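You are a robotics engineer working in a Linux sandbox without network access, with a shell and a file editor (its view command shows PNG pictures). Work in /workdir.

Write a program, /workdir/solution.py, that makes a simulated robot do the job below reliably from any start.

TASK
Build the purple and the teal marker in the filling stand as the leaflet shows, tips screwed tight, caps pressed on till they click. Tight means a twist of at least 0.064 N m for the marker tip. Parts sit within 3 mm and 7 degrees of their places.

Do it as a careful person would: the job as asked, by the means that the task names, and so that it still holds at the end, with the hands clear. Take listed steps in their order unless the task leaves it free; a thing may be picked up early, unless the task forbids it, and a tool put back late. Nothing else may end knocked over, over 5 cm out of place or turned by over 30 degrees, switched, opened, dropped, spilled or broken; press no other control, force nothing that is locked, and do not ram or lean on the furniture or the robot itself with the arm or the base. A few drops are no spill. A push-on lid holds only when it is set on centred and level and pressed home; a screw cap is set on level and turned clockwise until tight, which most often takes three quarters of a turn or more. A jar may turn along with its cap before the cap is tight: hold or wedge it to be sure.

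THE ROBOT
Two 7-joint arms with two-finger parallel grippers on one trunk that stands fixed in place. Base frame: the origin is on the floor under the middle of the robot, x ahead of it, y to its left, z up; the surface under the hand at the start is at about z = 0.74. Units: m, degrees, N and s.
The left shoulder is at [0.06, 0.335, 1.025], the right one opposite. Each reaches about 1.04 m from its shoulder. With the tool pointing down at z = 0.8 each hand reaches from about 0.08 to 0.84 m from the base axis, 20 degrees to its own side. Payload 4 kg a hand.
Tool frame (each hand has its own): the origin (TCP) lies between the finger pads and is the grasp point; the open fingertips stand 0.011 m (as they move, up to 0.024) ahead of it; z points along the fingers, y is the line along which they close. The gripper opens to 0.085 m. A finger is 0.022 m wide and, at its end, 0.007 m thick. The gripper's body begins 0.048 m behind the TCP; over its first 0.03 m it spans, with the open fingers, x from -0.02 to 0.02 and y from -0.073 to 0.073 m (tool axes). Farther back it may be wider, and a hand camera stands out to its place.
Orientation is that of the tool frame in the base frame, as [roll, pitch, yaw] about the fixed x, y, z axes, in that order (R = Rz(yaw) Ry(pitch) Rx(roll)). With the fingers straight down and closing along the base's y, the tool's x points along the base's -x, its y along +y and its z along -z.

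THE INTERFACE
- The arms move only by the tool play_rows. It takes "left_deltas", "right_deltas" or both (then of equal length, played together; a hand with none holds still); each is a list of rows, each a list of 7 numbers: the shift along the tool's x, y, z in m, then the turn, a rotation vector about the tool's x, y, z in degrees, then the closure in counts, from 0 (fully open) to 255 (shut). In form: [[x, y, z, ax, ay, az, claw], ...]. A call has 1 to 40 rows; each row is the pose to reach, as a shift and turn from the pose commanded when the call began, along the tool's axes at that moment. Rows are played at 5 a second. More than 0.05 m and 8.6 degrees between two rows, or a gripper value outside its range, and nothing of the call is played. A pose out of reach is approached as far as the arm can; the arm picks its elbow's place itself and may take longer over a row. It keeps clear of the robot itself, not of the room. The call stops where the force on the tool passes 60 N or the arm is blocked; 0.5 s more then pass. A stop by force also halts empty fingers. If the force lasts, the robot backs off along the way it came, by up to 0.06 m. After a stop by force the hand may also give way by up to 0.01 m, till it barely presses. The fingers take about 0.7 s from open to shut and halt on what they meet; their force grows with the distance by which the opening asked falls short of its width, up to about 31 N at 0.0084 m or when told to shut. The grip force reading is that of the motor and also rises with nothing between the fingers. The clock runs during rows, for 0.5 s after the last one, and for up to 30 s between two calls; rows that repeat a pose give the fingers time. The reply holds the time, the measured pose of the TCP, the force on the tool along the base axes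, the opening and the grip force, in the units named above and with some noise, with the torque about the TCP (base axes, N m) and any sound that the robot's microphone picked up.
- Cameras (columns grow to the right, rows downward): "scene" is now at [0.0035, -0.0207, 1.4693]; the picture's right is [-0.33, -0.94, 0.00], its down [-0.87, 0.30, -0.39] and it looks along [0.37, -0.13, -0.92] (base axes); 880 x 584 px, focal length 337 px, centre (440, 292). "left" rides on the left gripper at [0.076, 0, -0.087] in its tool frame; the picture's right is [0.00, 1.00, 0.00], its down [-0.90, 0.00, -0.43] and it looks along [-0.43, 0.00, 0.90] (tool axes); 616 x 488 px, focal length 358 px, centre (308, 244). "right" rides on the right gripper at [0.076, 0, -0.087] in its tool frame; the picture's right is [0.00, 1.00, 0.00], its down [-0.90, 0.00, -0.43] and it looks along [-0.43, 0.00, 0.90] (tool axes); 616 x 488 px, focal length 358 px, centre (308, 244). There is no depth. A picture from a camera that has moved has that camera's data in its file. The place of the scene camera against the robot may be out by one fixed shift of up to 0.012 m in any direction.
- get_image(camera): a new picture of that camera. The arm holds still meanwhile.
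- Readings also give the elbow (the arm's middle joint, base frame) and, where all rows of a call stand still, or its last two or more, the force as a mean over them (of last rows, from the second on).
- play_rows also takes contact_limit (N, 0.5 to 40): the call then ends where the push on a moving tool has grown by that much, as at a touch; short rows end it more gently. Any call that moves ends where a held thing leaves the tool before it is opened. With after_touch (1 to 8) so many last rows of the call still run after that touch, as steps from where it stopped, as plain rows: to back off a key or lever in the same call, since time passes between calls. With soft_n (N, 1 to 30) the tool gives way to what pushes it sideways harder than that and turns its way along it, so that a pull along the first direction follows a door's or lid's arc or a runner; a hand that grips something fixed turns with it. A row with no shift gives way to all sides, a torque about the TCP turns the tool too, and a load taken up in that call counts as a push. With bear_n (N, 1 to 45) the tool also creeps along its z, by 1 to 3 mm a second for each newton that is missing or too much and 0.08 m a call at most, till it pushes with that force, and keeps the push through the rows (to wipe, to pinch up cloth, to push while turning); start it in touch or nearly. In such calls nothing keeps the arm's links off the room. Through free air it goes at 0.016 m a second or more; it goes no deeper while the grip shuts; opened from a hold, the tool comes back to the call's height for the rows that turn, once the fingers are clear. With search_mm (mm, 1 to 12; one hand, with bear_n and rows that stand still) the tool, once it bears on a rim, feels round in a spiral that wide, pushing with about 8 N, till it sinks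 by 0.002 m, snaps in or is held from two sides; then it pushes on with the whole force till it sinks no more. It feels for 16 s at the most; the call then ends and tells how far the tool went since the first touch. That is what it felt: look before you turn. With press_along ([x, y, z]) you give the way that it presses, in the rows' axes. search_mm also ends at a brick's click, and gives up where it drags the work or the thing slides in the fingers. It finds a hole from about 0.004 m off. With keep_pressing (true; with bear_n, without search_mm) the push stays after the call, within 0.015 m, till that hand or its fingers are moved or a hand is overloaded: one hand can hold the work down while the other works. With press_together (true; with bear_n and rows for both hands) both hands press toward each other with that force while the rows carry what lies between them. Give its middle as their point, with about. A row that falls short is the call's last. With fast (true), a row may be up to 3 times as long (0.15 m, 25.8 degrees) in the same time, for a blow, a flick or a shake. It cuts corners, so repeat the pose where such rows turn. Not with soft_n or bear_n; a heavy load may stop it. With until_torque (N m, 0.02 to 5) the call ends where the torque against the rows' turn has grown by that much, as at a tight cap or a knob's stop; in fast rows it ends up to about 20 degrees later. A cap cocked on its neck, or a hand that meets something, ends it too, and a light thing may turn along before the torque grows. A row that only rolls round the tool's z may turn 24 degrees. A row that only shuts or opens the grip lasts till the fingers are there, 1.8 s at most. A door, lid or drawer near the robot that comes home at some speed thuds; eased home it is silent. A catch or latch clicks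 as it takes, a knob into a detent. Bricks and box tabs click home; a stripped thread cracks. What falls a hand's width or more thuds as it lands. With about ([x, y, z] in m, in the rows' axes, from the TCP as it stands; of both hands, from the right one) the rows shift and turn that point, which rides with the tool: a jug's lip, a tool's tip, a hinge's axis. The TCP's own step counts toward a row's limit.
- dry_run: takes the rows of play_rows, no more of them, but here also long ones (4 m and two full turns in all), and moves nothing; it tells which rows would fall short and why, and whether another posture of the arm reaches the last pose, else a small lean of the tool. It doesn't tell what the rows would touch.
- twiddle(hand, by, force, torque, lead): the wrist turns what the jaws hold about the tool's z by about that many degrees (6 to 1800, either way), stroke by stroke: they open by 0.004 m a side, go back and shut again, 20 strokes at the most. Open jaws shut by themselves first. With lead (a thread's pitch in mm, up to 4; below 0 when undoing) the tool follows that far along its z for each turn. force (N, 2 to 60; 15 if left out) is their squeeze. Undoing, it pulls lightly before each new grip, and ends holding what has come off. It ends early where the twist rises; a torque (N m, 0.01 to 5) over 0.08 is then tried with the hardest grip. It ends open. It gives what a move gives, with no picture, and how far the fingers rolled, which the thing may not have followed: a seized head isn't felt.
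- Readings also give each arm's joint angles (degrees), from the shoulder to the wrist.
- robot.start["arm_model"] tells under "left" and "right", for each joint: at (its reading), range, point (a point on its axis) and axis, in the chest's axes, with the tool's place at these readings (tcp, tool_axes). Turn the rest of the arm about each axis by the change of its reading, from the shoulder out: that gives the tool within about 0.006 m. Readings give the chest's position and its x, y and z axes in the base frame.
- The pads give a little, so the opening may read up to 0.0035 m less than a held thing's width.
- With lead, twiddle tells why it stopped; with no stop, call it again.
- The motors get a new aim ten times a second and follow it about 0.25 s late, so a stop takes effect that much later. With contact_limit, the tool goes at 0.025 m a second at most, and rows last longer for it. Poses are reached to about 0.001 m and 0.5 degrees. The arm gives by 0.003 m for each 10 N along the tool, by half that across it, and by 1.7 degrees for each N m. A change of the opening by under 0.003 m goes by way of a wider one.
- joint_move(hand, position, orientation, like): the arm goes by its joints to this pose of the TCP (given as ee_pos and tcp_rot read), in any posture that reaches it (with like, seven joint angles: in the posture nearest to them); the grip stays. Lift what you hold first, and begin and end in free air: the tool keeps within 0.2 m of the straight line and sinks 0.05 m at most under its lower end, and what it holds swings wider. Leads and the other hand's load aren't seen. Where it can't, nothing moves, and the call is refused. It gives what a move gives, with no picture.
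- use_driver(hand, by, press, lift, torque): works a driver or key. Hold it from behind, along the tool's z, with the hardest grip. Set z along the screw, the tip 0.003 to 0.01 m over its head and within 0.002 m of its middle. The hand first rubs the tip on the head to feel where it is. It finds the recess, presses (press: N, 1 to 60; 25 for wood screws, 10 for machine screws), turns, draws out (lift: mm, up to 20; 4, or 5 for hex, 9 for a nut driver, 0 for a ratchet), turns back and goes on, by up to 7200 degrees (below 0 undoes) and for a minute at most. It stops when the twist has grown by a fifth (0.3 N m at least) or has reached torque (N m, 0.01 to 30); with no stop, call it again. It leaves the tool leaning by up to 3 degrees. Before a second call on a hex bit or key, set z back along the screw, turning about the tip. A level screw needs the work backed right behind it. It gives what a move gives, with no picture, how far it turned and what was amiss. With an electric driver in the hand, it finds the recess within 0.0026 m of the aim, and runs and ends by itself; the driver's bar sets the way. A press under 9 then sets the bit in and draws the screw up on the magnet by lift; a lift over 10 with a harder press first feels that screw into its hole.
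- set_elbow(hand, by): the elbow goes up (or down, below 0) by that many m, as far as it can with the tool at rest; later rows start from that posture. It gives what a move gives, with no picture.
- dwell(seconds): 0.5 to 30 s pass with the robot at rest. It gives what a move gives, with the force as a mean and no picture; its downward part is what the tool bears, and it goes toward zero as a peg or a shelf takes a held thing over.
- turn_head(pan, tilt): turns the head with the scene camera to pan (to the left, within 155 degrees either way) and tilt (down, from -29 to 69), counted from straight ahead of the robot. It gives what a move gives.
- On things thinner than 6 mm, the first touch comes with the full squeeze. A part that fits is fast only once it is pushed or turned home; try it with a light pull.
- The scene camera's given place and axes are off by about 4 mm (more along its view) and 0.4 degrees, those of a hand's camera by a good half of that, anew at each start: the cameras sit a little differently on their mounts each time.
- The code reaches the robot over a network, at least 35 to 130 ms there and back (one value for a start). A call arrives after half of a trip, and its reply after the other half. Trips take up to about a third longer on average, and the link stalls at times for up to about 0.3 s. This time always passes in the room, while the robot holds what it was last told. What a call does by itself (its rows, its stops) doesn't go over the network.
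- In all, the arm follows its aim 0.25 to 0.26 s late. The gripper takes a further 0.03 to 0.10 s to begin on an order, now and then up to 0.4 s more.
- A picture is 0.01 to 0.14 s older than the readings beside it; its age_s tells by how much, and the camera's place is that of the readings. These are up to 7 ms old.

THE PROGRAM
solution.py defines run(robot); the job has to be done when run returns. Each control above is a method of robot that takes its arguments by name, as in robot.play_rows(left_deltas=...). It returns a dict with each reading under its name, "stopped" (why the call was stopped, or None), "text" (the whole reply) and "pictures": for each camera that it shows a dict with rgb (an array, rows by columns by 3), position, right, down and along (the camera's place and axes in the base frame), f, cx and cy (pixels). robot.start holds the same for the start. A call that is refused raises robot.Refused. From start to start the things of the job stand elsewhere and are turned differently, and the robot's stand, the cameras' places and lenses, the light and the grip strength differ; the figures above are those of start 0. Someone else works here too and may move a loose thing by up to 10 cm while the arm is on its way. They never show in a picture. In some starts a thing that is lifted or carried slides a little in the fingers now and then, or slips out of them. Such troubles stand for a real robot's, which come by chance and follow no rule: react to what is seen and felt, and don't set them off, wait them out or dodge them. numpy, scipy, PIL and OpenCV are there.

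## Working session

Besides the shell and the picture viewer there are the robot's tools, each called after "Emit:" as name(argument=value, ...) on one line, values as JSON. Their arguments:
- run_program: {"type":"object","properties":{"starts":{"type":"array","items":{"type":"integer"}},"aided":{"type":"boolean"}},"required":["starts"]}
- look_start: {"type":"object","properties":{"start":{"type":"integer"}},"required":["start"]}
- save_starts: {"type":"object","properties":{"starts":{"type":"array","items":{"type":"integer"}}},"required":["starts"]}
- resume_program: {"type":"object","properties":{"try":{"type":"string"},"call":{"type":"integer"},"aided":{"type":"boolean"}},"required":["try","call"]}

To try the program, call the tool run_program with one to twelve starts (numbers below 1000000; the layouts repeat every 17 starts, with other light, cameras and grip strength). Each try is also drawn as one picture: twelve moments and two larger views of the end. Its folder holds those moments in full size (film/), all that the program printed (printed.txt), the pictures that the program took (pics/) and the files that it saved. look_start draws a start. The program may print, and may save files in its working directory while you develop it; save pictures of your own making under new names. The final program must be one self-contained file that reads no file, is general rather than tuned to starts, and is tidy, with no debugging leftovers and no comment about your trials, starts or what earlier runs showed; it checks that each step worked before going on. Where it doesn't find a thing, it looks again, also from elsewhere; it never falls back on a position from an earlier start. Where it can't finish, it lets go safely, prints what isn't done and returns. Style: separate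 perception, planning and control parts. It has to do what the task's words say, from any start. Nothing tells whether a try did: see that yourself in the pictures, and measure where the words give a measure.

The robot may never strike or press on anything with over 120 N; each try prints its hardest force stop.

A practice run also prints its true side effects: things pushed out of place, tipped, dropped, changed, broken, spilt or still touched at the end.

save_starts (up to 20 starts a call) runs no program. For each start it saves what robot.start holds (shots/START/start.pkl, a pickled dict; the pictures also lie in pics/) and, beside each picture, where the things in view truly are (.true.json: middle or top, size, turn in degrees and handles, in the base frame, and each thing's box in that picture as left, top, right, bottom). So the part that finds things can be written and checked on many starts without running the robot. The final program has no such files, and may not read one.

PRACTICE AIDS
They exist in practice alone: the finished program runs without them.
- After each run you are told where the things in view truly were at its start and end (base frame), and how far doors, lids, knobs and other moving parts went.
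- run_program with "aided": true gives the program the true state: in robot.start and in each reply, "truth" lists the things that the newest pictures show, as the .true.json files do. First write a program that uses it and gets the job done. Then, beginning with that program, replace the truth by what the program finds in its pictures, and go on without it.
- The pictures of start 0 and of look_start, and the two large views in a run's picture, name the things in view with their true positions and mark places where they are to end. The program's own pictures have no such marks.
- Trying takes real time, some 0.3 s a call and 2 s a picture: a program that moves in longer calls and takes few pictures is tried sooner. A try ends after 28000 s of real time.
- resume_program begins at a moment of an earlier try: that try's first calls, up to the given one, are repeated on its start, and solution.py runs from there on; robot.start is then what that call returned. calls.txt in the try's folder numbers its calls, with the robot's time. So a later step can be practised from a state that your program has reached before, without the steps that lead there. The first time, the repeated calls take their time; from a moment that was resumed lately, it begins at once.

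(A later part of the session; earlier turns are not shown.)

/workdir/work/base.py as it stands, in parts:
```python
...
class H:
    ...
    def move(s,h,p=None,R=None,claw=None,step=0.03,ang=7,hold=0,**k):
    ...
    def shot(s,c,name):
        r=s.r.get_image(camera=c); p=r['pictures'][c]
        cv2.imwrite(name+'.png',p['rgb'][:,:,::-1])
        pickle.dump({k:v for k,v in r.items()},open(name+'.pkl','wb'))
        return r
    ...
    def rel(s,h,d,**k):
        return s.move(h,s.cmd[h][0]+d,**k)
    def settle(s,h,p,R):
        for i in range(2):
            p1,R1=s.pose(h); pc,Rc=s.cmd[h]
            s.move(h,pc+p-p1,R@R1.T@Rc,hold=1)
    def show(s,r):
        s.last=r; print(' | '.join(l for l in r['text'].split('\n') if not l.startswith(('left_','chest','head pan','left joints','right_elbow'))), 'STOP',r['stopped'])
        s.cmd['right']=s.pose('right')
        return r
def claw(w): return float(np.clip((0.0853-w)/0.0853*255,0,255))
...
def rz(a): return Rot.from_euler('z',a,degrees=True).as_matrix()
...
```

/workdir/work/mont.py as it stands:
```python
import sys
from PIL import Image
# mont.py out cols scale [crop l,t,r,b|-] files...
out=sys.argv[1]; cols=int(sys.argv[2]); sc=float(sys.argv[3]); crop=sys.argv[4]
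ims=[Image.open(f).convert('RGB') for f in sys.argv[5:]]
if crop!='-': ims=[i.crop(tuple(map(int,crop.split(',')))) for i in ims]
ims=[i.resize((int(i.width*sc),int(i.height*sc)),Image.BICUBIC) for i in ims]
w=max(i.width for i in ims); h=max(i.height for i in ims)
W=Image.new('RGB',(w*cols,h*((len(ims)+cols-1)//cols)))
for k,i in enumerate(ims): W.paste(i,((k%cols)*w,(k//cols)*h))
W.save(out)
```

```bash
cd /workdir; R=runs/005_start0; head -26 $R/printed.txt | sed 's/move right//; s/F \[.*J /J /' | cut -c1-170; sed -n 27,60p $R/printed.txt | sed 's/move right//; s/right_//g; s/| joint angles.*//; s/ J \[.*\]//' | cut -c1-230;  python3 work/mont.py work/a.png 3 1.5 158,130,458,488 $R/{tgripped,tlifted,tover,ton,tturned}.png
```

```text
 t 54.8 p [0.4671 0.0767 0.9259] err mm [-0.6 -0.3 -1.2] deg [0. 0. 0.] J [27.2, 46.9, -37.7, 66.9, 27.5, 74.8, 117.0] None
 t 55.8 p [0.4671 0.0766 0.9256] err mm [-0.6 -0.7 -1.5] deg [0. 0. 0.] J [27.2, 46.9, -37.7, 66.9, 27.5, 74.8, 116.9] None
 t 56.8 p [0.4671 0.0766 0.9257] err mm [-0.6 -1.  -1.4] deg [0. 0. 0.] J [27.2, 46.9, -37.7, 66.9, 27.5, 74.8, 116.9] None
 t 57.7 p [0.4671 0.0766 0.9257] err mm [-0.6 -1.3 -1.4] deg [0. 0. 0.] J [27.2, 46.9, -37.7, 66.9, 27.5, 74.8, 116.9] None
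 t 58.7 p [0.4675 0.0773 0.9259] err mm [-0.2 -0.9 -1.2] deg [0. 0. 0.] J [27.3, 47.0, -37.7, 66.6, 27.6, 74.9, 116.9] None
 t 59.6 p [0.4663 0.0778 0.9256] err mm [-1.4 -0.7 -1.5] deg [0. 0. 0.] J [27.3, 47.0, -37.7, 66.8, 27.6, 74.9, 116.8] None
 t 60.6 p [0.4661 0.0764 0.9257] err mm [-1.6 -1.8 -1.4] deg [0. 0. 0.] J [27.2, 46.9, -37.8, 67.0, 27.5, 74.8, 116.8] None
 t 61.6 p [0.4661 0.0765 0.9257] err mm [-1.6 -1.4 -1.4] deg [0. 0. 0.] J [27.2, 46.9, -37.7, 67.0, 27.5, 74.8, 116.8] None
 t 62.5 p [0.4661 0.0765 0.9257] err mm [-1.6 -1.1 -1.4] deg [0. 0. 0.] J [27.2, 46.9, -37.7, 67.0, 27.5, 74.8, 116.8] None
 t 63.5 p [0.4661 0.0765 0.9257] err mm [-1.6 -0.8 -1.4] deg [0. 0. 0.] J [27.2, 46.9, -37.7, 67.0, 27.5, 74.8, 116.8] None
 t 64.5 p [0.4658 0.0758 0.9259] err mm [-1.9 -1.2 -1.2] deg [0. 0. 0.] J [27.1, 46.7, -37.8, 67.2, 27.5, 74.7, 116.8] None
 t 65.4 p [0.4656 0.0757 0.9238] err mm [-2.1 -1.3 -1.3] deg [0. 0. 0.] J [27.1, 46.9, -37.7, 67.4, 27.6, 74.4, 116.8] None
 t 66.4 p [0.4661 0.0767 0.9218] err mm [-1.6 -0.3 -1.3] deg [0. 0. 0.] J [27.2, 47.1, -37.7, 67.4, 27.7, 74.2, 116.7] None
 t 67.4 p [0.4659 0.0769 0.9198] err mm [-1.8 -0.1 -1.3] deg [0. 0. 0.] J [27.2, 47.2, -37.6, 67.6, 27.7, 73.9, 116.6] None
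 t 68.4 p [0.4658 0.0759 0.9177] err mm [-1.9 -1.1 -1.4] deg [0. 0. 0.] J [27.1, 47.2, -37.6, 68.0, 27.8, 73.6, 116.6] None
 t 69.3 p [0.4659 0.0759 0.9199] err mm [-1.8 -1.1 -1.2] deg [0. 0. 0.] J [27.1, 47.1, -37.7, 67.8, 27.7, 73.8, 116.6] None
 t 70.3 p [0.466  0.0767 0.9219] err mm [-1.7 -0.3 -1.2] deg [0. 0. 0.] J [27.2, 47.1, -37.7, 67.4, 27.6, 74.2, 116.7] None
 t 71.2 p [0.466  0.0766 0.9243] err mm [-1.7 -0.4 -0.8] deg [0. 0. 0.] J [27.2, 46.9, -37.7, 67.2, 27.6, 74.5, 116.8] None
 t 72.2 p [0.4671 0.0763 0.9238] err mm [-1.1 -0.7 -1.3] deg [0. 0. 0.] J [27.2, 47.0, -37.7, 67.0, 27.6, 74.6, 116.9] None
 t 73.2 p [0.468  0.0759 0.9236] err mm [-0.7 -1.1 -1.5] deg [0. 0. 0.] J [27.1, 47.1, -37.7, 66.9, 27.6, 74.6, 117.0] None
 t 74.1 p [0.4679 0.0759 0.9237] err mm [-1.3 -1.1 -1.4] deg [0. 0. 0.] J [27.1, 47.1, -37.7, 67.0, 27.6, 74.6, 117.0] None
 t 75.1 p [0.468  0.0759 0.9237] err mm [-0.7 -1.1 -1.4] deg [0. 0. 0.] J [27.1, 47.1, -37.7, 67.0, 27.6, 74.6, 117.0] None
 t 76.0 p [0.4669 0.0763 0.9236] err mm [-1.3 -0.7 -1.5] deg [0. 0. 0.] J [27.2, 47.0, -37.7, 67.1, 27.6, 74.5, 116.9] None
 t 77.0 p [0.467  0.0762 0.9236] err mm [-0.7 -0.8 -1.5] deg [0. 0. 0.] J [27.2, 47.0, -37.7, 67.1, 27.6, 74.5, 116.9] None
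 t 79.4 p [ 0.663  -0.0879  0.8888] err mm [-2.4 -1.6 -1.2] deg [ 0.1  0.3 -0.2] J [10.0, 59.2, -35.9, 46.7, 30.4, 81.3, 144.3] None
 t 80.7 p [ 0.6934 -0.0863  0.8186] err mm [-2.  -0.  -0.4] deg [-0.1  0.1 -0.2] J [11.3, 67.2, -34.1, 41.2, 31.9, 78.0, 146.3] None
 t 81.9 p [ 0.693  -0.0865  0.7685] err mm [-2.4 -0.2 -0.5] deg [-0.1  0.1 -0.2] F [0.9, -0.4, 0.3] M [-0.01, -0.02, -0.05] open 0.0444 0.2 None
 t 82.9 p [ 0.6962 -0.087   0.7692] err mm [-1.7 -1.  -0.3] deg [-0.1  0.1  0.1] F [-0.8, -0.1, -0.2] M [0.02, -0.03, 0.01] open 0.0444 0.1 None
 t 83.8 p [ 0.6955 -0.0857  0.7681] err mm [-1.6 -0.4 -1.2] deg [-0.1  0.1 -0.1] F [0.5, 0.2, 0.0] M [0.01, 0.01, 0.0] open 0.0444 0.1 None
 t 85.2 p [ 0.6954 -0.0857  0.768 ] err mm [-1.7 -0.4 -1.3] deg [-0.1  0.1 -0.1] F [-0.7, 0.1, -0.2] M [0.03, 0.04, 0.03] open 0.0229 30.9 None
 t 87.2 p [ 0.6749 -0.0864  0.9193] err mm [-2.2 -1.1  0. ] deg [-0.1  0.1 -0.1] F [-0.7, 0.7, -0.4] M [-0.02, 0.0, -0.02] open 0.0229 30.9 None
 t 89.9 p [0.4668 0.0743 0.9106] err mm [-0.7 -1.1 -0.4] deg [0. 0. 0.] F [0.6, 0.0, -0.1] M [-0.03, 0.03, 0.03] open 0.0229 30.9 None
 t 91.0 p [0.4659 0.073  0.8799] err mm [-1.6 -2.4 -1.1] deg [0. 0. 0.] F [-1.0, -0.5, -0.3] M [0.02, 0.01, 0.05] open 0.0229 30.5 None
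 t 92.0 p [0.4675 0.0758 0.8816] err mm [-1.7 -2.  -0.5] deg [0. 0. 0.] F [0.2, -0.3, 0.0] M [-0.01, 0.01, 0.01] open 0.0229 31.2 None
 t 93.0 p [0.4675 0.0758 0.8802] err mm [-1.7 -1.6 -1.3] deg [0. 0. 0.] F [-0.3, -0.1, -0.6] M [-0.01, 0.0, 0.02] open 0.0229 30.7 None
 t 94.6 p [0.4681 0.0772 0.8641] err mm [-1.1 -0.2 -1.4] deg [0. 0. 0.] F [0.1, -0.6, 0.1] M [-0.01, -0.01, 0.02] open 0.0229 30.9 None
 t 96.0 p [0.4681 0.0769 0.8619] err mm [-1.1 -0.5 12.4] deg [0. 0. 0.] F [0.6, -0.2, 0.0] M [0.0, 0.04, -0.01] open 0.0229 31.1 stopped in row 4 (right hand): the force on the tool changed by as much as was asked; the commanded p
    >> ["stopped in row 4 (right hand): the force on the tool changed by as much as was asked; the commanded pose now lies on the row's line, as far along as the tool got"]
time: 98.0 | ee_pos: [0.4685, 0.0767, 0.8618] | tcp_rot: [180.0, 0.0, 149.5] | contact_force: [0.7, -0.4, 3.3] | mean force: [0.12, -0.49, 3.74] | moment: [-0.03, 0.04, -0.01] | opening: 0.0229 | gripper_force: 30.5 
time: 99.9 | ee_pos: [0.4681, 0.0769, 0.8617] | tcp_rot: [179.9, -0.2, 119.4] | contact_force: [0.6, -0.8, 2.4] | mean force: [0.05, -0.51, 3.51] | moment: [0.01, 0.02, 0.01] | opening: 0.0229 | gripper_force: 30.3 
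time: 101.9 | ee_pos: [0.4681, 0.0764, 0.8577] | tcp_rot: [-179.9, 0.0, 89.7] | contact_force: [0.4, -0.3, 2.7] | mean force: [-0.74, -0.23, 3.8] | moment: [-0.02, 0.02, -0.02] | opening: 0.0229 | gripper_force: 30.6 
time: 103.8 | ee_pos: [0.4682, 0.0763, 0.8575] | tcp_rot: [-179.9, 0.0, 59.6] | contact_force: [-0.3, -1.1, 4.8] | mean force: [-0.47, -0.66, 3.81] | moment: [-0.09, 0.08, 0.02] | opening: 0.0229 | gripper_force: 30.3 
time: 105.7 | ee_pos: [0.4681, 0.0763, 0.8574] | tcp_rot: [179.9, 0.0, 29.6] | contact_force: [-0.9, -0.8, 5.0] | mean force: [-0.06, -0.89, 4.06] | moment: [-0.08, 0.0, 0.0] | opening: 0.0229 | gripper_force: 31.1 
time: 107.7 | ee_pos: [0.4681, 0.0763, 0.8572] | tcp_rot: [179.9, -0.1, -0.5] | contact_force: [0.5, -1.7, 4.5] | mean force: [-0.57, -0.9, 4.24] | moment: [-0.06, 0.08, 0.01] | opening: 0.0229 | gripper_force: 30.5 
time: 109.6 | ee_pos: [0.468, 0.0764, 0.8572] | tcp_rot: [179.9, -0.1, -30.2] | contact_force: [0.1, -1.2, 3.4] | mean force: [-0.66, -1.31, 4.19] | moment: [-0.12, 0.03, 0.0] | opening: 0.0229 | gripper_force: 30.8 
time: 111.6 | ee_pos: [0.468, 0.0763, 0.8571] | tcp_rot: [179.9, -0.2, -60.3] | contact_force: [-1.2, -0.4, 3.5] | mean force: [-0.32, -1.15, 4.16] | moment: [-0.05, 0.03, 0.03] | opening: 0.0229 | gripper_force: 31.1 
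time: 113.5 | ee_pos: [0.468, 0.0764, 0.8569] | tcp_rot: [179.9, -0.2, -90.2] | contact_force: [-1.4, -2.2, 3.8] | mean force: [-0.55, -1.13, 3.35] | moment: [-0.08, 0.02, 0.01] | opening: 0.0229 | gripper_force: 30.9 
time: 115.4 | ee_pos: [0.4681, 0.0765, 0.8567] | tcp_rot: [179.9, -0.3, -120.4] | contact_force: [-0.2, -0.8, 4.1] | mean force: [-1.11, -1.26, 4.14] | moment: [-0.07, 0.05, 0.04] | opening: 0.0229 | gripper_force: 30.9 
```

View /workdir/work/a.png

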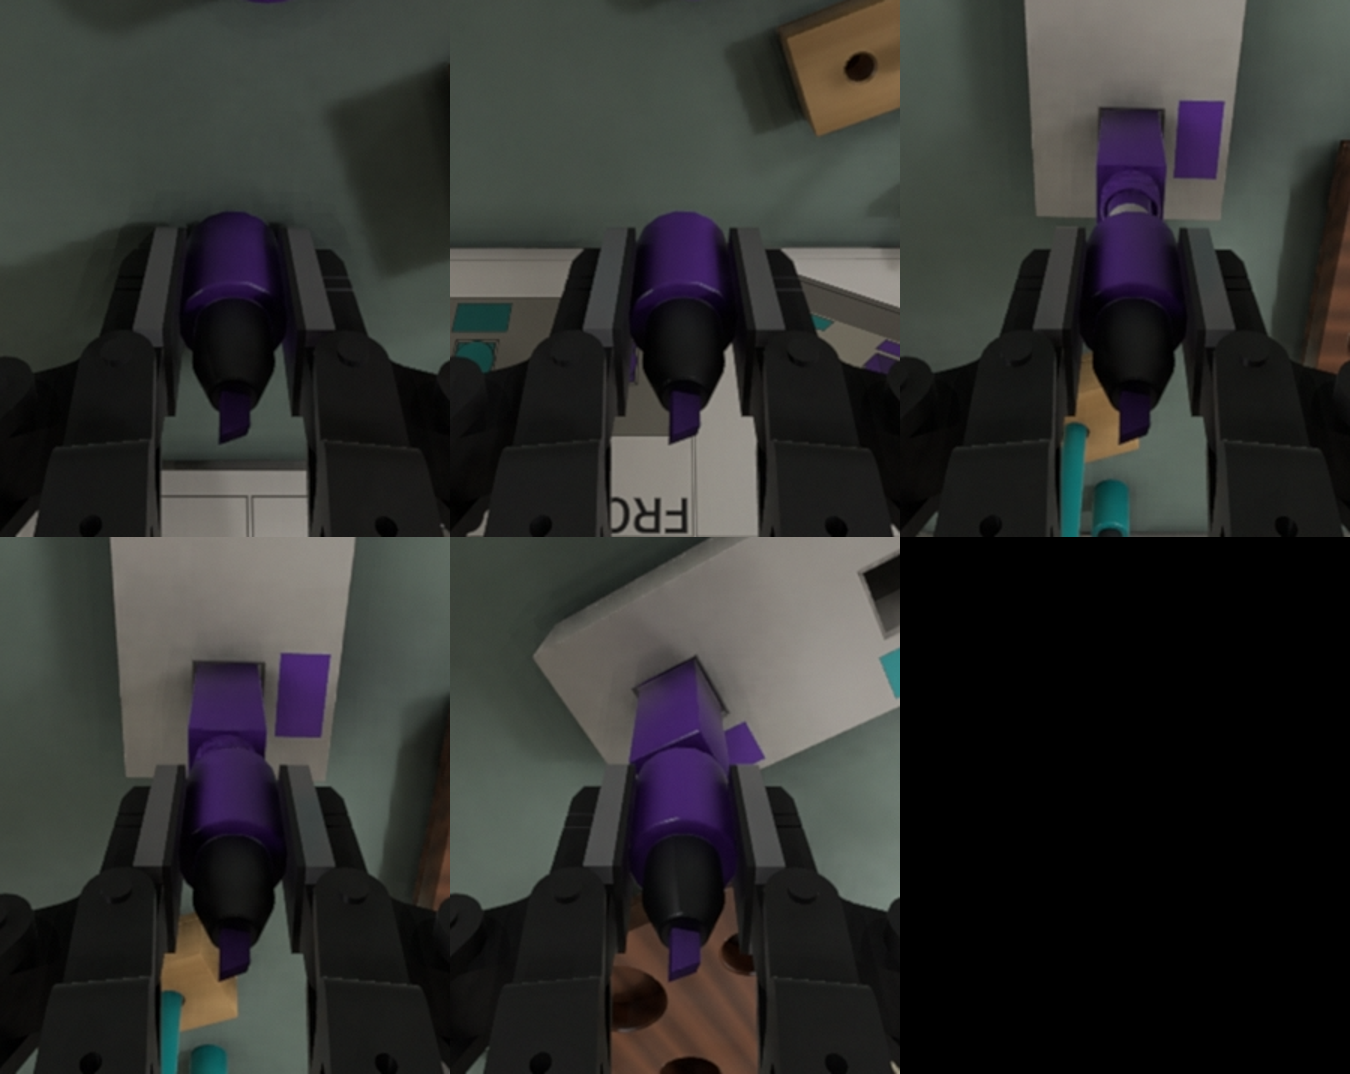

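```bash
cd /workdir
tail -3 runs/005_start0/calls.txt; cat work/base.py > solution.py; cat >> solution.py <<'EOF'
def run(robot):
    b=H(robot); h='right'; b.claw[h]=255
    b.move(h,*b.cmd[h],claw=claw(0.04),hold=1)
    p,R=b.cmd[h]
    b.move(h,p,rz(150)@R,ang=20); b.move(h,p,rz(300)@R,ang=20,hold=1); b.shot(h,'free')
    b.move(h,*b.cmd[h],claw=255,hold=1)
    for i in range(16):
        b.show(robot.play_rows(right_deltas=[[0,0,0,0,0,4*k,255] for k in (1,2,3,4,5,5,5,5)],bear_n=3,until_torque=0.09))
        if b.last['stopped']: break
    b.show(robot.dwell(seconds=2))
    b.shot(h,'tturned')
EOF
```

```text
99 113.5 s play_rows
100 115.4 s play_rows
101 115.5 s get_image
```

Emit:
resume_program(try="005_start0", call=100, aided=true)

```text
start 0: the program ran to its end; ended at 163 s after 23 calls; force stops 0; side effects: mk tip purple is still touched; picture: runs/006_start0/film.png
truly, at the start (base frame, m): filling stand middle [0.428, 0.077, 0.759], turned 178.0 degrees; marker barrel middle [0.472, -0.019, 0.751], turned -82.0 degrees; ink cartridge middle [0.66, -0.006, 0.79], turned -69.0 degrees; marker barrel middle [0.54, -0.123, 0.751], turned -102.0 degrees; ink cartridge middle [0.64, 0.047, 0.79], turned -69.0 degrees; marker tip middle [0.696, -0.086, 0.767], turned -105.0 degrees; marker cap middle [0.619, -0.081, 0.756], turned -79.0 degrees; marker tip middle [0.731, 0.063, 0.767], turned 117.0 degrees; marker cap middle [0.641, -0.256, 0.756], turned 163.0 degrees; communion board middle [0.55, 0.295, 0.752], turned -90.0 degrees; communion cup middle [0.68, 0.185, 0.759], turned -90.0 degrees; communion cup middle [0.675, 0.25, 0.759], turned -90.0 degrees; cartridge block middle [0.65, 0.02, 0.754], turned -69.0 degrees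; communion cup middle [0.68, 0.315, 0.759], turned -90.0 degrees; communion cup middle [0.675, 0.38, 0.759], turned -90.0 degrees; brass cross middle [0.69, 0.445, 0.792], turned -90.0 degrees
truly, at the end (base frame, m): filling stand middle [0.428, 0.077, 0.759], turned 178.0 degrees; marker barrel middle [0.468, 0.077, 0.791], turned -92.0 degrees; marker barrel middle [0.54, -0.123, 0.751], turned -102.0 degrees; ink cartridge middle [0.641, 0.046, 0.79], turned -68.0 degrees; marker tip middle [0.468, 0.077, 0.855], turned -5.0 degrees; marker cap middle [0.619, -0.081, 0.756], turned -79.0 degrees; marker tip middle [0.731, 0.063, 0.767], turned 117.0 degrees; marker cap middle [0.641, -0.256, 0.756], turned 163.0 degrees; cartridge block middle [0.651, 0.02, 0.754], turned -68.0 degrees; communion board middle [0.55, 0.295, 0.752], turned -90.0 degrees; communion cup middle [0.68, 0.185, 0.759], turned -90.0 degrees; communion cup middle [0.675, 0.25, 0.759], turned -90.0 degrees; communion cup middle [0.68, 0.315, 0.759], turned -90.0 degrees; flask cap middle [0.515, 0.485, 0.748], turned 90.0 degrees; juice flask middle [0.605, 0.485, 0.779], turned -90.0 degrees; communion cup middle [0.675, 0.38, 0.759], turned -90.0 degrees
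ght_joint angles: [22.9, 54.8, -46.7, 72.4, 39.6, 69.0, -111.4] | right joints allow a turn about the tool's z of: [120.0, -300.0] STOP None
time: 151.7 | right_ee_pos: [0.4681, 0.0763, 0.8527] | right_tcp_rot: [179.9, 0.0, -60.4] | right_contact_force: [-1.6, -2.9, 3.0] | right_mean force: [-0.78, -2.57, 2.84] | right_moment: [-0.2, 0.08, 0.0] | right_opening: 0.0228 | right_gripper_force: 30.8 | right_joint angles: [24.9, 53.1, -41.5, 72.3, 35.0, 67.2, -128.5] | right joints allow a turn about the tool's z of: [100.0, -320.0] STOP None
time: 153.8 | right_ee_pos: [0.468, 0.0765, 0.8525] | right_tcp_rot: [179.9, -0.1, -80.1] | right_contact_force: [-0.5, -1.8, 2.4] | right_mean force: [-0.47, -2.26, 2.47] | right_moment: [-0.16, 0.06, 0.02] | right_opening: 0.0228 | right_gripper_force: 30.5 | right_joint angles: [27.2, 51.5, -36.0, 72.4, 30.4, 65.6, -145.4] | right joints allow a turn about the tool's z of: [80.0, -340.0] STOP None
time: 156.0 | right_ee_pos: [0.468, 0.0762, 0.8523] | right_tcp_rot: [180.0, 0.1, -100.4] | right_contact_force: [-1.1, -1.9, 1.7] | right_mean force: [-0.16, -1.53, 2.12] | right_moment: [-0.16, 0.08, -0.01] | right_opening: 0.0228 | right_gripper_force: 31.0 | right_joint angles: [29.5, 49.9, -30.4, 73.0, 25.5, 63.6, -162.6] | right joints allow a turn about the tool's z of: [60.0, -360.0] STOP None
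time: 158.2 | right_ee_pos: [0.468, 0.0765, 0.8522] | right_tcp_rot: [180.0, 0.0, -120.1] | right_contact_force: [0.1, -2.9, 1.8] | right_mean force: [-0.09, -2.21, 2.8] | right_moment: [-0.15, 0.06, -0.02] | right_opening: 0.0228 | right_gripper_force: 31.0 | right_joint angles: [34.5, 47.9, -20.0, 73.1, 16.7, 61.8, -176.5] | right joints allow a turn about the tool's z of: [40.0, -360.0] STOP None
time: 160.3 | right_ee_pos: [0.4681, 0.0767, 0.8521] | right_tcp_rot: [-180.0, -0.1, -140.1] | right_contact_force: [-1.1, -1.1, 4.3] | right_mean force: [0.05, -1.56, 3.43] | right_moment: [-0.1, 0.04, 0.01] | right_opening: 0.0228 | right_gripper_force: 30.4 | right_joint angles: [52.3, 46.4, 14.4, 73.9, -11.9, 61.3, -176.5] | right joints allow a turn about the tool's z of: [20.0, -360.0] STOP None
time: 162.9 | right_ee_pos: [0.4681, 0.0766, 0.8521] | right_tcp_rot: [179.9, 0.0, -140.1] | right_contact_force: [-0.4, -1.2, 4.7] | right_mean force: [-0.13, -1.39, 4.37] | right_moment: [-0.07, 0.02, 0.02] | right_opening: 0.0228 | right_gripper_force: 30.7 | right_joint angles: [53.4, 46.5, 16.5, 74.0, -13.7, 61.5, -175.3] STOP None
```

```bash
cd /workdir; cat > work/pr.sh <<'EOF'
sed 's/move right//; s/right_//g; s/| joint angles: \[[^]]*\]//; s/ J \[[^]]*\]//; s/| right joints allow[^]]*\]//; s/contact_force/F/; s/gripper_force/gf/' $1/printed.txt | cut -c1-${2:-220}
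EOF
sh work/pr.sh runs/006_start0 | head -16; tail -4 runs/006_start0/calls.txt
cat work/base.py > solution.py; cat >> solution.py <<'EOF'
def run(robot):
    b=H(robot); h='right'; b.claw[h]=255
    b.move(h,*b.cmd[h],claw=claw(0.04),hold=1)
    p,R=b.cmd[h]
    b.move(h,p,rz(150)@R,ang=20); b.move(h,p,rz(290)@R,ang=20,hold=1); b.shot(h,'free')
    b.move(h,*b.cmd[h],claw=255,hold=1)
    for i in range(14):
        b.show(robot.play_rows(right_deltas=[[0,0,0,0,0,4*k,255] for k in (1,2,3,4,5,5,5,5)],bear_n=3,until_torque=0.09))
        if b.last['stopped']: break
    b.show(robot.dwell(seconds=2))
    b.shot(h,'tturned')
EOF
```

```text
 t 117.0 p [0.468  0.0763 0.8568] err mm [-0.1  0.1  0.1] deg [-0.14 -0.04 -0.1 ] F [0.1, -0.6, 0.4] M [-0.02, 0.0, 0.02] open 0.0398 0.0 None
 t 120.1 p [0.4667 0.0764 0.8539] err mm [-1.4  0.2 -2.8] deg [ 0.33 -0.38  0.2 ] F [-0.1, 0.2, 0.1] M [-0.05, -0.01, -0.01] open 0.0398 0.0 None
 t 124.3 p [0.4678 0.0773 0.8539] err mm [-0.3  1.1 -2.8] deg [ 0.3 -0.4 -0.1] F [0.4, 0.5, 0.1] M [0.02, 0.01, 0.03] open 0.0398 0.0 None
 t 125.7 p [0.4678 0.0772 0.854 ] err mm [-0.3  1.  -2.7] deg [ 0.2 -0.4  0.4] F [0.6, -0.1, 0.0] M [-0.02, -0.04, -0.04] open 0.0232 30.8 None
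time: 127.9 | ee_pos: [0.4681, 0.077, 0.8537] | tcp_rot: [179.8, 0.1, 159.6] | F: [0.4, -1.0, 1.9] | mean force: [0.21, -0.55, 3.13] | moment: [-0.02, 0.0, 0.03] | opening: 0.0232 | gf: 30.6   STOP None
time: 130.1 | ee_pos: [0.4681, 0.0769, 0.8536] | tcp_rot: [179.8, 0.1, 139.6] | F: [0.5, -0.6, 4.7] | mean force: [0.68, -1.21, 3.2] | moment: [-0.06, -0.04, 0.01] | opening: 0.0232 | gf: 30.7   STOP None
time: 132.2 | ee_pos: [0.4682, 0.0765, 0.8536] | tcp_rot: [179.8, 0.0, 119.6] | F: [1.2, -0.7, 4.2] | mean force: [1.19, -0.79, 3.17] | moment: [-0.07, -0.18, 0.05] | opening: 0.0232 | gf: 31.0   STOP None
time: 134.4 | ee_pos: [0.4683, 0.0764, 0.8535] | tcp_rot: [179.9, 0.0, 99.9] | F: [0.2, -1.7, 1.9] | mean force: [0.33, -1.38, 3.32] | moment: [-0.1, -0.08, 0.03] | opening: 0.0228 | gf: 30.9   STOP None
time: 136.5 | ee_pos: [0.4679, 0.0762, 0.8534] | tcp_rot: [179.8, -0.1, 79.8] | F: [1.4, -2.4, 4.0] | mean force: [0.98, -1.48, 3.06] | moment: [-0.19, -0.09, -0.01] | opening: 0.0228 | gf: 30.6   STOP None
time: 138.7 | ee_pos: [0.4678, 0.0766, 0.8533] | tcp_rot: [179.8, 0.0, 59.7] | F: [1.2, -2.2, 3.9] | mean force: [0.18, -2.11, 2.99] | moment: [-0.24, -0.02, 0.01] | opening: 0.0228 | gf: 31.2   STOP None
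time: 140.9 | ee_pos: [0.4677, 0.0765, 0.8532] | tcp_rot: [179.9, 0.0, 39.7] | F: [1.6, -1.1, 2.2] | mean force: [0.52, -1.62, 2.87] | moment: [-0.19, -0.1, 0.04] | opening: 0.0228 | gf: 30.7   STOP None
time: 143.0 | ee_pos: [0.4677, 0.0767, 0.8531] | tcp_rot: [179.8, 0.0, 19.8] | F: [-0.2, -2.8, 2.8] | mean force: [-0.24, -1.8, 2.33] | moment: [-0.19, 0.0, 0.01] | opening: 0.0228 | gf: 31.1   STOP None
time: 145.2 | ee_pos: [0.468, 0.0763, 0.853] | tcp_rot: [-180.0, 0.1, -0.4] | F: [-1.3, -2.3, 2.2] | mean force: [-1.09, -2.86, 3.3] | moment: [-0.28, 0.08, 0.0] | opening: 0.0228 | gf: 30.4   STOP None
time: 147.3 | ee_pos: [0.4677, 0.0762, 0.8529] | tcp_rot: [180.0, -0.1, -20.4] | F: [-0.8, -2.3, 3.3] | mean force: [-0.25, -2.39, 2.71] | moment: [-0.24, 0.0, 0.03] | opening: 0.0228 | gf: 30.9   STOP None
time: 149.5 | ee_pos: [0.4679, 0.0762, 0.8528] | tcp_rot: [180.0, 0.0, -40.4] | F: [-1.3, -2.6, 2.4] | mean force: [-0.97, -2.11, 2.89] | moment: [-0.22, 0.11, -0.01] | opening: 0.0228 | gf: 30.9   STOP None
time: 151.7 | ee_pos: [0.4681, 0.0763, 0.8527] | tcp_rot: [179.9, 0.0, -60.4] | F: [-1.6, -2.9, 3.0] | mean force: [-0.78, -2.57, 2.84] | moment: [-0.2, 0.08, 0.0] | opening: 0.0228 | gf: 30.8   STOP None
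120 158.2 s play_rows
121 160.3 s play_rows
122 162.9 s dwell
123 162.9 s get_image
```

Emit:
resume_program(try="006_start0", call=122, aided=true)

```text
start 0: the program ran to its end; ended at 205 s after 21 calls; force stops 0; side effects: mk tip purple is still touched; picture: runs/007_start0/film.png
truly, at the start (base frame, m): filling stand middle [0.428, 0.077, 0.759], turned 178.0 degrees; marker barrel middle [0.472, -0.019, 0.751], turned -82.0 degrees; ink cartridge middle [0.66, -0.006, 0.79], turned -69.0 degrees; marker barrel middle [0.54, -0.123, 0.751], turned -102.0 degrees; ink cartridge middle [0.64, 0.047, 0.79], turned -69.0 degrees; marker tip middle [0.696, -0.086, 0.767], turned -105.0 degrees; marker cap middle [0.619, -0.081, 0.756], turned -79.0 degrees; marker tip middle [0.731, 0.063, 0.767], turned 117.0 degrees; marker cap middle [0.641, -0.256, 0.756], turned 163.0 degrees; communion board middle [0.55, 0.295, 0.752], turned -90.0 degrees; communion cup middle [0.68, 0.185, 0.759], turned -90.0 degrees; communion cup middle [0.675, 0.25, 0.759], turned -90.0 degrees; cartridge block middle [0.65, 0.02, 0.754], turned -69.0 degrees; communion cup middle [0.68, 0.315, 0.759], turned -90.0 degrees; communion cup middle [0.675, 0.38, 0.759], turned -90.0 degrees; brass cross middle [0.69, 0.445, 0.792], turned -90.0 degrees
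truly, at the end (base frame, m): filling stand middle [0.428, 0.077, 0.759], turned 178.0 degrees; marker barrel middle [0.468, 0.077, 0.791], turned -92.0 degrees; marker barrel middle [0.54, -0.123, 0.751], turned -102.0 degrees; ink cartridge middle [0.641, 0.046, 0.79], turned -68.0 degrees; marker tip middle [0.468, 0.077, 0.853], turned 75.0 degrees; marker cap middle [0.619, -0.081, 0.756], turned -79.0 degrees; marker tip middle [0.731, 0.063, 0.767], turned 117.0 degrees; marker cap middle [0.641, -0.256, 0.756], turned 163.0 degrees; cartridge block middle [0.651, 0.02, 0.754], turned -68.0 degrees; communion board middle [0.55, 0.295, 0.752], turned -90.0 degrees; communion cup middle [0.68, 0.185, 0.759], turned -90.0 degrees; communion cup middle [0.675, 0.25, 0.759], turned -90.0 degrees; communion cup middle [0.68, 0.315, 0.759], turned -90.0 degrees; flask cap middle [0.515, 0.485, 0.748], turned 90.0 degrees; juice flask middle [0.605, 0.485, 0.779], turned -90.0 degrees; communion cup middle [0.675, 0.38, 0.759], turned -90.0 degrees
 right_joint angles: [28.3, 51.2, -33.7, 72.6, 28.6, 64.7, -94.7] | right joints allow a turn about the tool's z of: [130.0, -290.0] STOP None
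time: 193.3 | right_ee_pos: [0.4678, 0.0768, 0.8491] | right_tcp_rot: [179.9, -0.3, -50.4] | right_contact_force: [0.3, -2.3, 3.2] | right_mean force: [-0.47, -2.4, 2.57] | right_moment: [-0.15, 0.05, 0.02] | right_opening: 0.0234 | right_gripper_force: 30.7 | right_joint angles: [30.8, 49.8, -28.2, 72.8, 24.1, 63.3, -111.8] | right joints allow a turn about the tool's z of: [110.0, -310.0] STOP None
time: 195.5 | right_ee_pos: [0.4676, 0.0766, 0.849] | right_tcp_rot: [-179.8, 0.0, -70.4] | right_contact_force: [-1.0, -3.4, 4.0] | right_mean force: [-0.63, -2.67, 3.39] | right_moment: [-0.22, 0.07, 0.04] | right_opening: 0.0234 | right_gripper_force: 30.9 | right_joint angles: [33.2, 48.5, -22.8, 73.5, 19.4, 61.5, -128.6] | right joints allow a turn about the tool's z of: [90.0, -330.0] STOP None
time: 197.7 | right_ee_pos: [0.468, 0.0767, 0.8489] | right_tcp_rot: [-179.9, 0.0, -90.1] | right_contact_force: [0.3, -0.5, 1.9] | right_mean force: [0.03, -1.31, 2.29] | right_moment: [-0.07, 0.0, 0.01] | right_opening: 0.0234 | right_gripper_force: 30.5 | right_joint angles: [35.9, 47.7, -17.3, 73.4, 14.6, 60.9, -145.0] | right joints allow a turn about the tool's z of: [70.0, -350.0] STOP None
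time: 199.8 | right_ee_pos: [0.4682, 0.0765, 0.8488] | right_tcp_rot: [-179.9, 0.1, -110.1] | right_contact_force: [-0.6, -0.9, 2.8] | right_mean force: [-0.42, -0.52, 2.93] | right_moment: [-0.01, -0.01, 0.01] | right_opening: 0.0234 | right_gripper_force: 30.8 | right_joint angles: [38.7, 47.0, -11.6, 73.6, 9.8, 60.3, -161.7] | right joints allow a turn about the tool's z of: [50.0, -360.0] STOP None
time: 202.0 | right_ee_pos: [0.4682, 0.0765, 0.8487] | right_tcp_rot: [-179.9, 0.1, -130.5] | right_contact_force: [-0.9, -1.6, 2.4] | right_mean force: [-0.46, -0.76, 2.96] | right_moment: [-0.07, -0.01, 0.05] | right_opening: 0.0234 | right_gripper_force: 30.5 | right_joint angles: [43.7, 46.3, -2.1, 73.9, 1.8, 59.8, -176.5] | right joints allow a turn about the tool's z of: [30.0, -360.0] STOP None
time: 204.5 | right_ee_pos: [0.4682, 0.0765, 0.8487] | right_tcp_rot: [-179.9, 0.1, -130.4] | right_contact_force: [-0.3, -0.2, 1.6] | right_mean force: [-0.6, -0.59, 2.44] | right_moment: [-0.03, 0.01, 0.03] | right_opening: 0.0234 | right_gripper_force: 30.4 | right_joint angles: [44.3, 46.2, -0.9, 74.0, 0.8, 59.7, -175.8] STOP None
```

```bash
cd /workdir; tail -3 runs/007_start0/calls.txt
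cat work/base.py > solution.py; cat >> solution.py <<'EOF'
def run(robot):
    b=H(robot); h='right'; b.claw[h]=255
    b.move(h,*b.cmd[h],claw=claw(0.04),hold=1)
    p,R=b.cmd[h]
    b.move(h,p,rz(170)@R,ang=20); b.move(h,p,rz(340)@R,ang=20,hold=1); b.settle(h,p,rz(340)@R)
    b.move(h,*b.cmd[h],claw=255,hold=1)
    b.show(robot.play_rows(right_deltas=[[0,0,0,0,0,8*k,255] for k in range(1,40)],bear_n=3,until_torque=0.07))
    for i in range(3): b.show(robot.dwell(seconds=0.5))
    for i in range(12):
        b.show(robot.play_rows(right_deltas=[[0,0,0,0,0,k,255] for k in (1,2,3,3,3)]))
        if b.last['right_moment'][2]>0.3: break
    b.shot(h,'tturned')
EOF
```

```text
141 202.0 s play_rows
142 204.5 s dwell
143 204.6 s get_image
```

Emit:
resume_program(try="007_start0", call=142, aided=true)

```text
start 0: the program ran to its end; ended at 243 s after 23 calls; force stops 0; side effects: mk barrel purple is still touched; mk tip purple is still touched; picture: runs/008_start0/film.png
truly, at the start (base frame, m): filling stand middle [0.428, 0.077, 0.759], turned 178.0 degrees; marker barrel middle [0.472, -0.019, 0.751], turned -82.0 degrees; ink cartridge middle [0.66, -0.006, 0.79], turned -69.0 degrees; marker barrel middle [0.54, -0.123, 0.751], turned -102.0 degrees; ink cartridge middle [0.64, 0.047, 0.79], turned -69.0 degrees; marker tip middle [0.696, -0.086, 0.767], turned -105.0 degrees; marker cap middle [0.619, -0.081, 0.756], turned -79.0 degrees; marker tip middle [0.731, 0.063, 0.767], turned 117.0 degrees; marker cap middle [0.641, -0.256, 0.756], turned 163.0 degrees; communion board middle [0.55, 0.295, 0.752], turned -90.0 degrees; communion cup middle [0.68, 0.185, 0.759], turned -90.0 degrees; communion cup middle [0.675,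 0.25, 0.759], turned -90.0 degrees; cartridge block middle [0.65, 0.02, 0.754], turned -69.0 degrees; communion cup middle [0.68, 0.315, 0.759], turned -90.0 degrees; communion cup middle [0.675, 0.38, 0.759], turned -90.0 degrees; brass cross middle [0.69, 0.445, 0.792], turned -90.0 degrees
truly, at the end (base frame, m): filling stand middle [0.428, 0.077, 0.759], turned 178.0 degrees; marker barrel middle [0.468, 0.076, 0.791], turned -94.0 degrees; marker barrel middle [0.54, -0.123, 0.751], turned -102.0 degrees; ink cartridge middle [0.641, 0.046, 0.79], turned -68.0 degrees; marker tip middle [0.467, 0.076, 0.852], turned -100.0 degrees; marker cap middle [0.619, -0.081, 0.756], turned -79.0 degrees; marker tip middle [0.731, 0.063, 0.767], turned 117.0 degrees; marker cap middle [0.641, -0.256, 0.756], turned 163.0 degrees; cartridge block middle [0.651, 0.02, 0.754], turned -68.0 degrees; communion board middle [0.55, 0.295, 0.752], turned -90.0 degrees; communion cup middle [0.68, 0.185, 0.759], turned -90.0 degrees; communion cup middle [0.675, 0.25, 0.759], turned -90.0 degrees; communion cup middle [0.68, 0.315, 0.759], turned -90.0 degrees; flask cap middle [0.515, 0.485, 0.748], turned 90.0 degrees; juice flask middle [0.605, 0.485, 0.779], turned -90.0 degrees; communion cup middle [0.675, 0.38, 0.759], turned -90.0 degrees
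.9, 78.9, -28.8] | right joints allow a turn about the tool's z of: [220.0, -210.0] STOP None
time: 234.9 | right_ee_pos: [0.4681, 0.0765, 0.8478] | right_tcp_rot: [180.0, 0.2, 49.2] | right_contact_force: [0.3, 0.9, 0.2] | right_mean force: [0.39, -0.06, -0.05] | right_moment: [0.01, 0.02, 0.07] | right_opening: 0.0229 | right_gripper_force: 31.7 | right_joint angles: [17.1, 63.9, -67.0, 72.2, 57.4, 78.6, -31.3] | right joints allow a turn about the tool's z of: [210.0, -210.0] STOP None
time: 236.5 | right_ee_pos: [0.4683, 0.0768, 0.8478] | right_tcp_rot: [180.0, 0.4, 46.0] | right_contact_force: [-0.8, -2.1, -0.4] | right_mean force: [-0.93, -1.48, 0.11] | right_moment: [-0.1, 0.01, 0.08] | right_opening: 0.0229 | right_gripper_force: 31.0 | right_joint angles: [17.4, 63.7, -66.3, 71.8, 56.8, 78.5, -34.0] | right joints allow a turn about the tool's z of: [210.0, -210.0] STOP None
time: 238.1 | right_ee_pos: [0.4682, 0.0766, 0.8477] | right_tcp_rot: [180.0, 0.3, 43.2] | right_contact_force: [-0.6, -0.8, 2.5] | right_mean force: [-0.33, -1.04, 1.63] | right_moment: [-0.01, 0.01, 0.13] | right_opening: 0.0229 | right_gripper_force: 31.0 | right_joint angles: [17.3, 63.8, -66.6, 72.0, 57.1, 78.5, -37.1] | right joints allow a turn about the tool's z of: [210.0, -220.0] STOP None
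time: 239.6 | right_ee_pos: [0.4681, 0.0765, 0.8477] | right_tcp_rot: [-180.0, 0.2, 40.1] | right_contact_force: [0.9, -0.4, -0.5] | right_mean force: [0.12, 0.31, 0.2] | right_moment: [0.0, 0.0, 0.09] | right_opening: 0.0229 | right_gripper_force: 30.9 | right_joint angles: [17.3, 63.5, -66.0, 72.2, 56.6, 78.1, -40.0] | right joints allow a turn about the tool's z of: [200.0, -220.0] STOP None
time: 241.2 | right_ee_pos: [0.4678, 0.0765, 0.8478] | right_tcp_rot: [179.9, 0.1, 37.1] | right_contact_force: [1.5, -1.3, -1.0] | right_mean force: [1.63, -0.39, 0.19] | right_moment: [0.02, -0.06, 0.11] | right_opening: 0.0229 | right_gripper_force: 30.7 | right_joint angles: [17.5, 63.1, -65.3, 72.4, 56.1, 77.6, -43.0] | right joints allow a turn about the tool's z of: [200.0, -220.0] STOP None
time: 242.7 | right_ee_pos: [0.4678, 0.0765, 0.8478] | right_tcp_rot: [179.8, 0.0, 34.1] | right_contact_force: [0.2, -0.7, 1.4] | right_mean force: [1.08, -0.37, 0.22] | right_moment: [0.02, 0.04, 0.07] | right_opening: 0.0229 | right_gripper_force: 30.4 | right_joint angles: [17.6, 62.7, -64.6, 72.4, 55.6, 77.2, -45.8] | right joints allow a turn about the tool's z of: [200.0, -230.0] STOP None
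```

```bash
cd /workdir; sh work/pr.sh runs/008_start0 330
```

```text
 t 205.7 p [0.4681 0.0764 0.8474] err mm [ 0.   0.  -1.2] deg [0. 0. 0.] F [0.1, -0.6, 0.4] M [-0.02, 0.0, 0.02] open 0.0394 0.0 None
 t 208.9 p [0.4687 0.077  0.8478] err mm [ 0.6  0.6 -0.8] deg [0.45 0.24 0.2 ] F [0.2, 0.7, 0.1] M [-0.03, -0.01, -0.03] open 0.0394 0.0 None
 t 212.7 p [0.4688 0.0769 0.8476] err mm [ 0.7  0.5 -1. ] deg [0.45 0.02 0.2 ] F [0.0, -0.3, 0.8] M [0.0, -0.01, 0.0] open 0.0394 0.1 None
 t 213.7 p [0.4675 0.0765 0.8484] err mm [ 0.1  0.6 -1.2] deg [0.43 0.25 0.3 ] F [0.6, 0.4, -0.2] M [0.03, 0.0, 0.03] open 0.0394 0.1 None
 t 214.6 p [0.4674 0.0765 0.8484] err mm [-0.6  0.7 -1.4] deg [ 0.22  0.01 -0.1 ] F [0.2, 0.2, -0.2] M [0.01, -0.02, 0.0] open 0.0394 0.0 None
 t 216.0 p [0.4674 0.0765 0.8485] err mm [-0.6  0.7 -1.3] deg [ 0.22  0.01 -0.1 ] F [0.3, -0.7, 1.0] M [0.0, 0.03, -0.01] open 0.0229 31.0 None
time: 220.5 | ee_pos: [0.4679, 0.0764, 0.8478] | tcp_rot: [-179.9, 0.1, 70.0] | F: [-0.8, 0.5, 0.5] | moment: [0.03, 0.03, -0.03] | opening: 0.0229 | gf: 30.7   | stopped in row 19 (right hand): the torque grew by the amount asked; the commanded pose is now the measured one STOP stopped in row 19 (right hand): the torque grew by
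time: 221.5 | ee_pos: [0.4679, 0.0764, 0.8479] | tcp_rot: [-180.0, 0.1, 70.0] | F: [0.0, 0.6, 0.0] | mean force: [-0.24, 0.36, 0.17] | moment: [0.04, 0.03, 0.0] | opening: 0.0229 | gf: 30.7  STOP None
time: 222.6 | ee_pos: [0.4679, 0.0764, 0.8479] | tcp_rot: [-180.0, 0.1, 70.0] | F: [0.2, 0.9, 0.0] | mean force: [0.19, 0.15, -0.08] | moment: [-0.05, 0.02, -0.03] | opening: 0.0229 | gf: 30.9  STOP None
time: 223.6 | ee_pos: [0.4679, 0.0765, 0.8479] | tcp_rot: [-180.0, 0.1, 70.0] | F: [0.1, -0.7, 0.0] | mean force: [0.19, -0.09, -0.11] | moment: [0.03, 0.03, -0.04] | opening: 0.0229 | gf: 30.8  STOP None
time: 225.2 | ee_pos: [0.4677, 0.0764, 0.8479] | tcp_rot: [-180.0, 0.2, 66.9] | F: [-0.4, -0.3, -0.6] | mean force: [-0.12, -0.46, -0.02] | moment: [0.0, 0.04, -0.01] | opening: 0.0229 | gf: 30.7   STOP None
time: 226.9 | ee_pos: [0.468, 0.0764, 0.8479] | tcp_rot: [-179.9, 0.1, 64.1] | F: [0.6, 1.4, 0.1] | mean force: [0.27, 0.55, 0.36] | moment: [0.0, 0.01, 0.01] | opening: 0.0229 | gf: 30.9   STOP None
time: 228.5 | ee_pos: [0.4681, 0.0764, 0.8478] | tcp_rot: [-179.9, 0.2, 61.2] | F: [1.0, 0.3, -0.4] | mean force: [-0.22, 0.15, 0.03] | moment: [-0.01, 0.02, 0.07] | opening: 0.0229 | gf: 31.0   STOP None
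time: 230.1 | ee_pos: [0.468, 0.0766, 0.8478] | tcp_rot: [180.0, 0.2, 58.0] | F: [0.5, 0.1, 0.3] | mean force: [0.52, -0.51, -0.06] | moment: [0.0, -0.01, 0.07] | opening: 0.0229 | gf: 30.4   STOP None
time: 231.8 | ee_pos: [0.4679, 0.0766, 0.8478] | tcp_rot: [179.9, 0.2, 54.9] | F: [-0.3, -0.4, -0.5] | mean force: [0.55, -0.33, 0.0] | moment: [0.04, 0.03, 0.04] | opening: 0.0229 | gf: 30.8   STOP None
time: 233.4 | ee_pos: [0.468, 0.0765, 0.8478] | tcp_rot: [180.0, 0.2, 51.9] | F: [0.4, 0.1, -0.1] | mean force: [0.5, -0.6, 0.32] | moment: [0.0, 0.02, 0.09] | opening: 0.0229 | gf: 30.9   STOP None
time: 234.9 | ee_pos: [0.4681, 0.0765, 0.8478] | tcp_rot: [180.0, 0.2, 49.2] | F: [0.3, 0.9, 0.2] | mean force: [0.39, -0.06, -0.05] | moment: [0.01, 0.02, 0.07] | opening: 0.0229 | gf: 31.7   STOP None
time: 236.5 | ee_pos: [0.4683, 0.0768, 0.8478] | tcp_rot: [180.0, 0.4, 46.0] | F: [-0.8, -2.1, -0.4] | mean force: [-0.93, -1.48, 0.11] | moment: [-0.1, 0.01, 0.08] | opening: 0.0229 | gf: 31.0   STOP None
time: 238.1 | ee_pos: [0.4682, 0.0766, 0.8477] | tcp_rot: [180.0, 0.3, 43.2] | F: [-0.6, -0.8, 2.5] | mean force: [-0.33, -1.04, 1.63] | moment: [-0.01, 0.01, 0.13] | opening: 0.0229 | gf: 31.0   STOP None
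time: 239.6 | ee_pos: [0.4681, 0.0765, 0.8477] | tcp_rot: [-180.0, 0.2, 40.1] | F: [0.9, -0.4, -0.5] | mean force: [0.12, 0.31, 0.2] | moment: [0.0, 0.0, 0.09] | opening: 0.0229 | gf: 30.9   STOP None
time: 241.2 | ee_pos: [0.4678, 0.0765, 0.8478] | tcp_rot: [179.9, 0.1, 37.1] | F: [1.5, -1.3, -1.0] | mean force: [1.63, -0.39, 0.19] | moment: [0.02, -0.06, 0.11] | opening: 0.0229 | gf: 30.7   STOP None
time: 242.7 | ee_pos: [0.4678, 0.0765, 0.8478] | tcp_rot: [179.8, 0.0, 34.1] | F: [0.2, -0.7, 1.4] | mean force: [1.08, -0.37, 0.22] | moment: [0.02, 0.04, 0.07] | opening: 0.0229 | gf: 30.4   STOP None
```

```bash
cd /workdir; tail -2 runs/008_start0/calls.txt
cat work/base.py > solution.py; cat >> solution.py <<'EOF'
def run(robot):
    b=H(robot); h='right'; b.claw[h]=255
    b.move(h,*b.cmd[h],claw=claw(0.04),hold=1)
    b.rel(h,[0,0,0.006],hold=1)
    b.move(h,*b.cmd[h],claw=255,hold=1)
    for i in range(22):
        r=robot.play_rows(right_deltas=[[0,0,0,0,0,k,255] for k in (2,4,6,6)])
        m=[r['right_moment'][2]]+[robot.play_rows(right_deltas=[[0,0,0,0,0,0,255]])['right_moment'][2] for k in range(3)]
        st=[t for t in r['truth'] if t['name'] in ('filling stand','marker barrel','marker tip') and abs(t['centre'][0]-.45)<.04]
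        print(r['right_tcp_rot'][2],m,round(np.mean(m),3),[t['yaw'] for t in st],[l for l in r['text'].split('\n') if not l.startswith(('left','right','time','chest','head pan'))])
    b.shot(h,'tturned')
EOF
```

```text
164 242.7 s play_rows
165 242.8 s get_image
```

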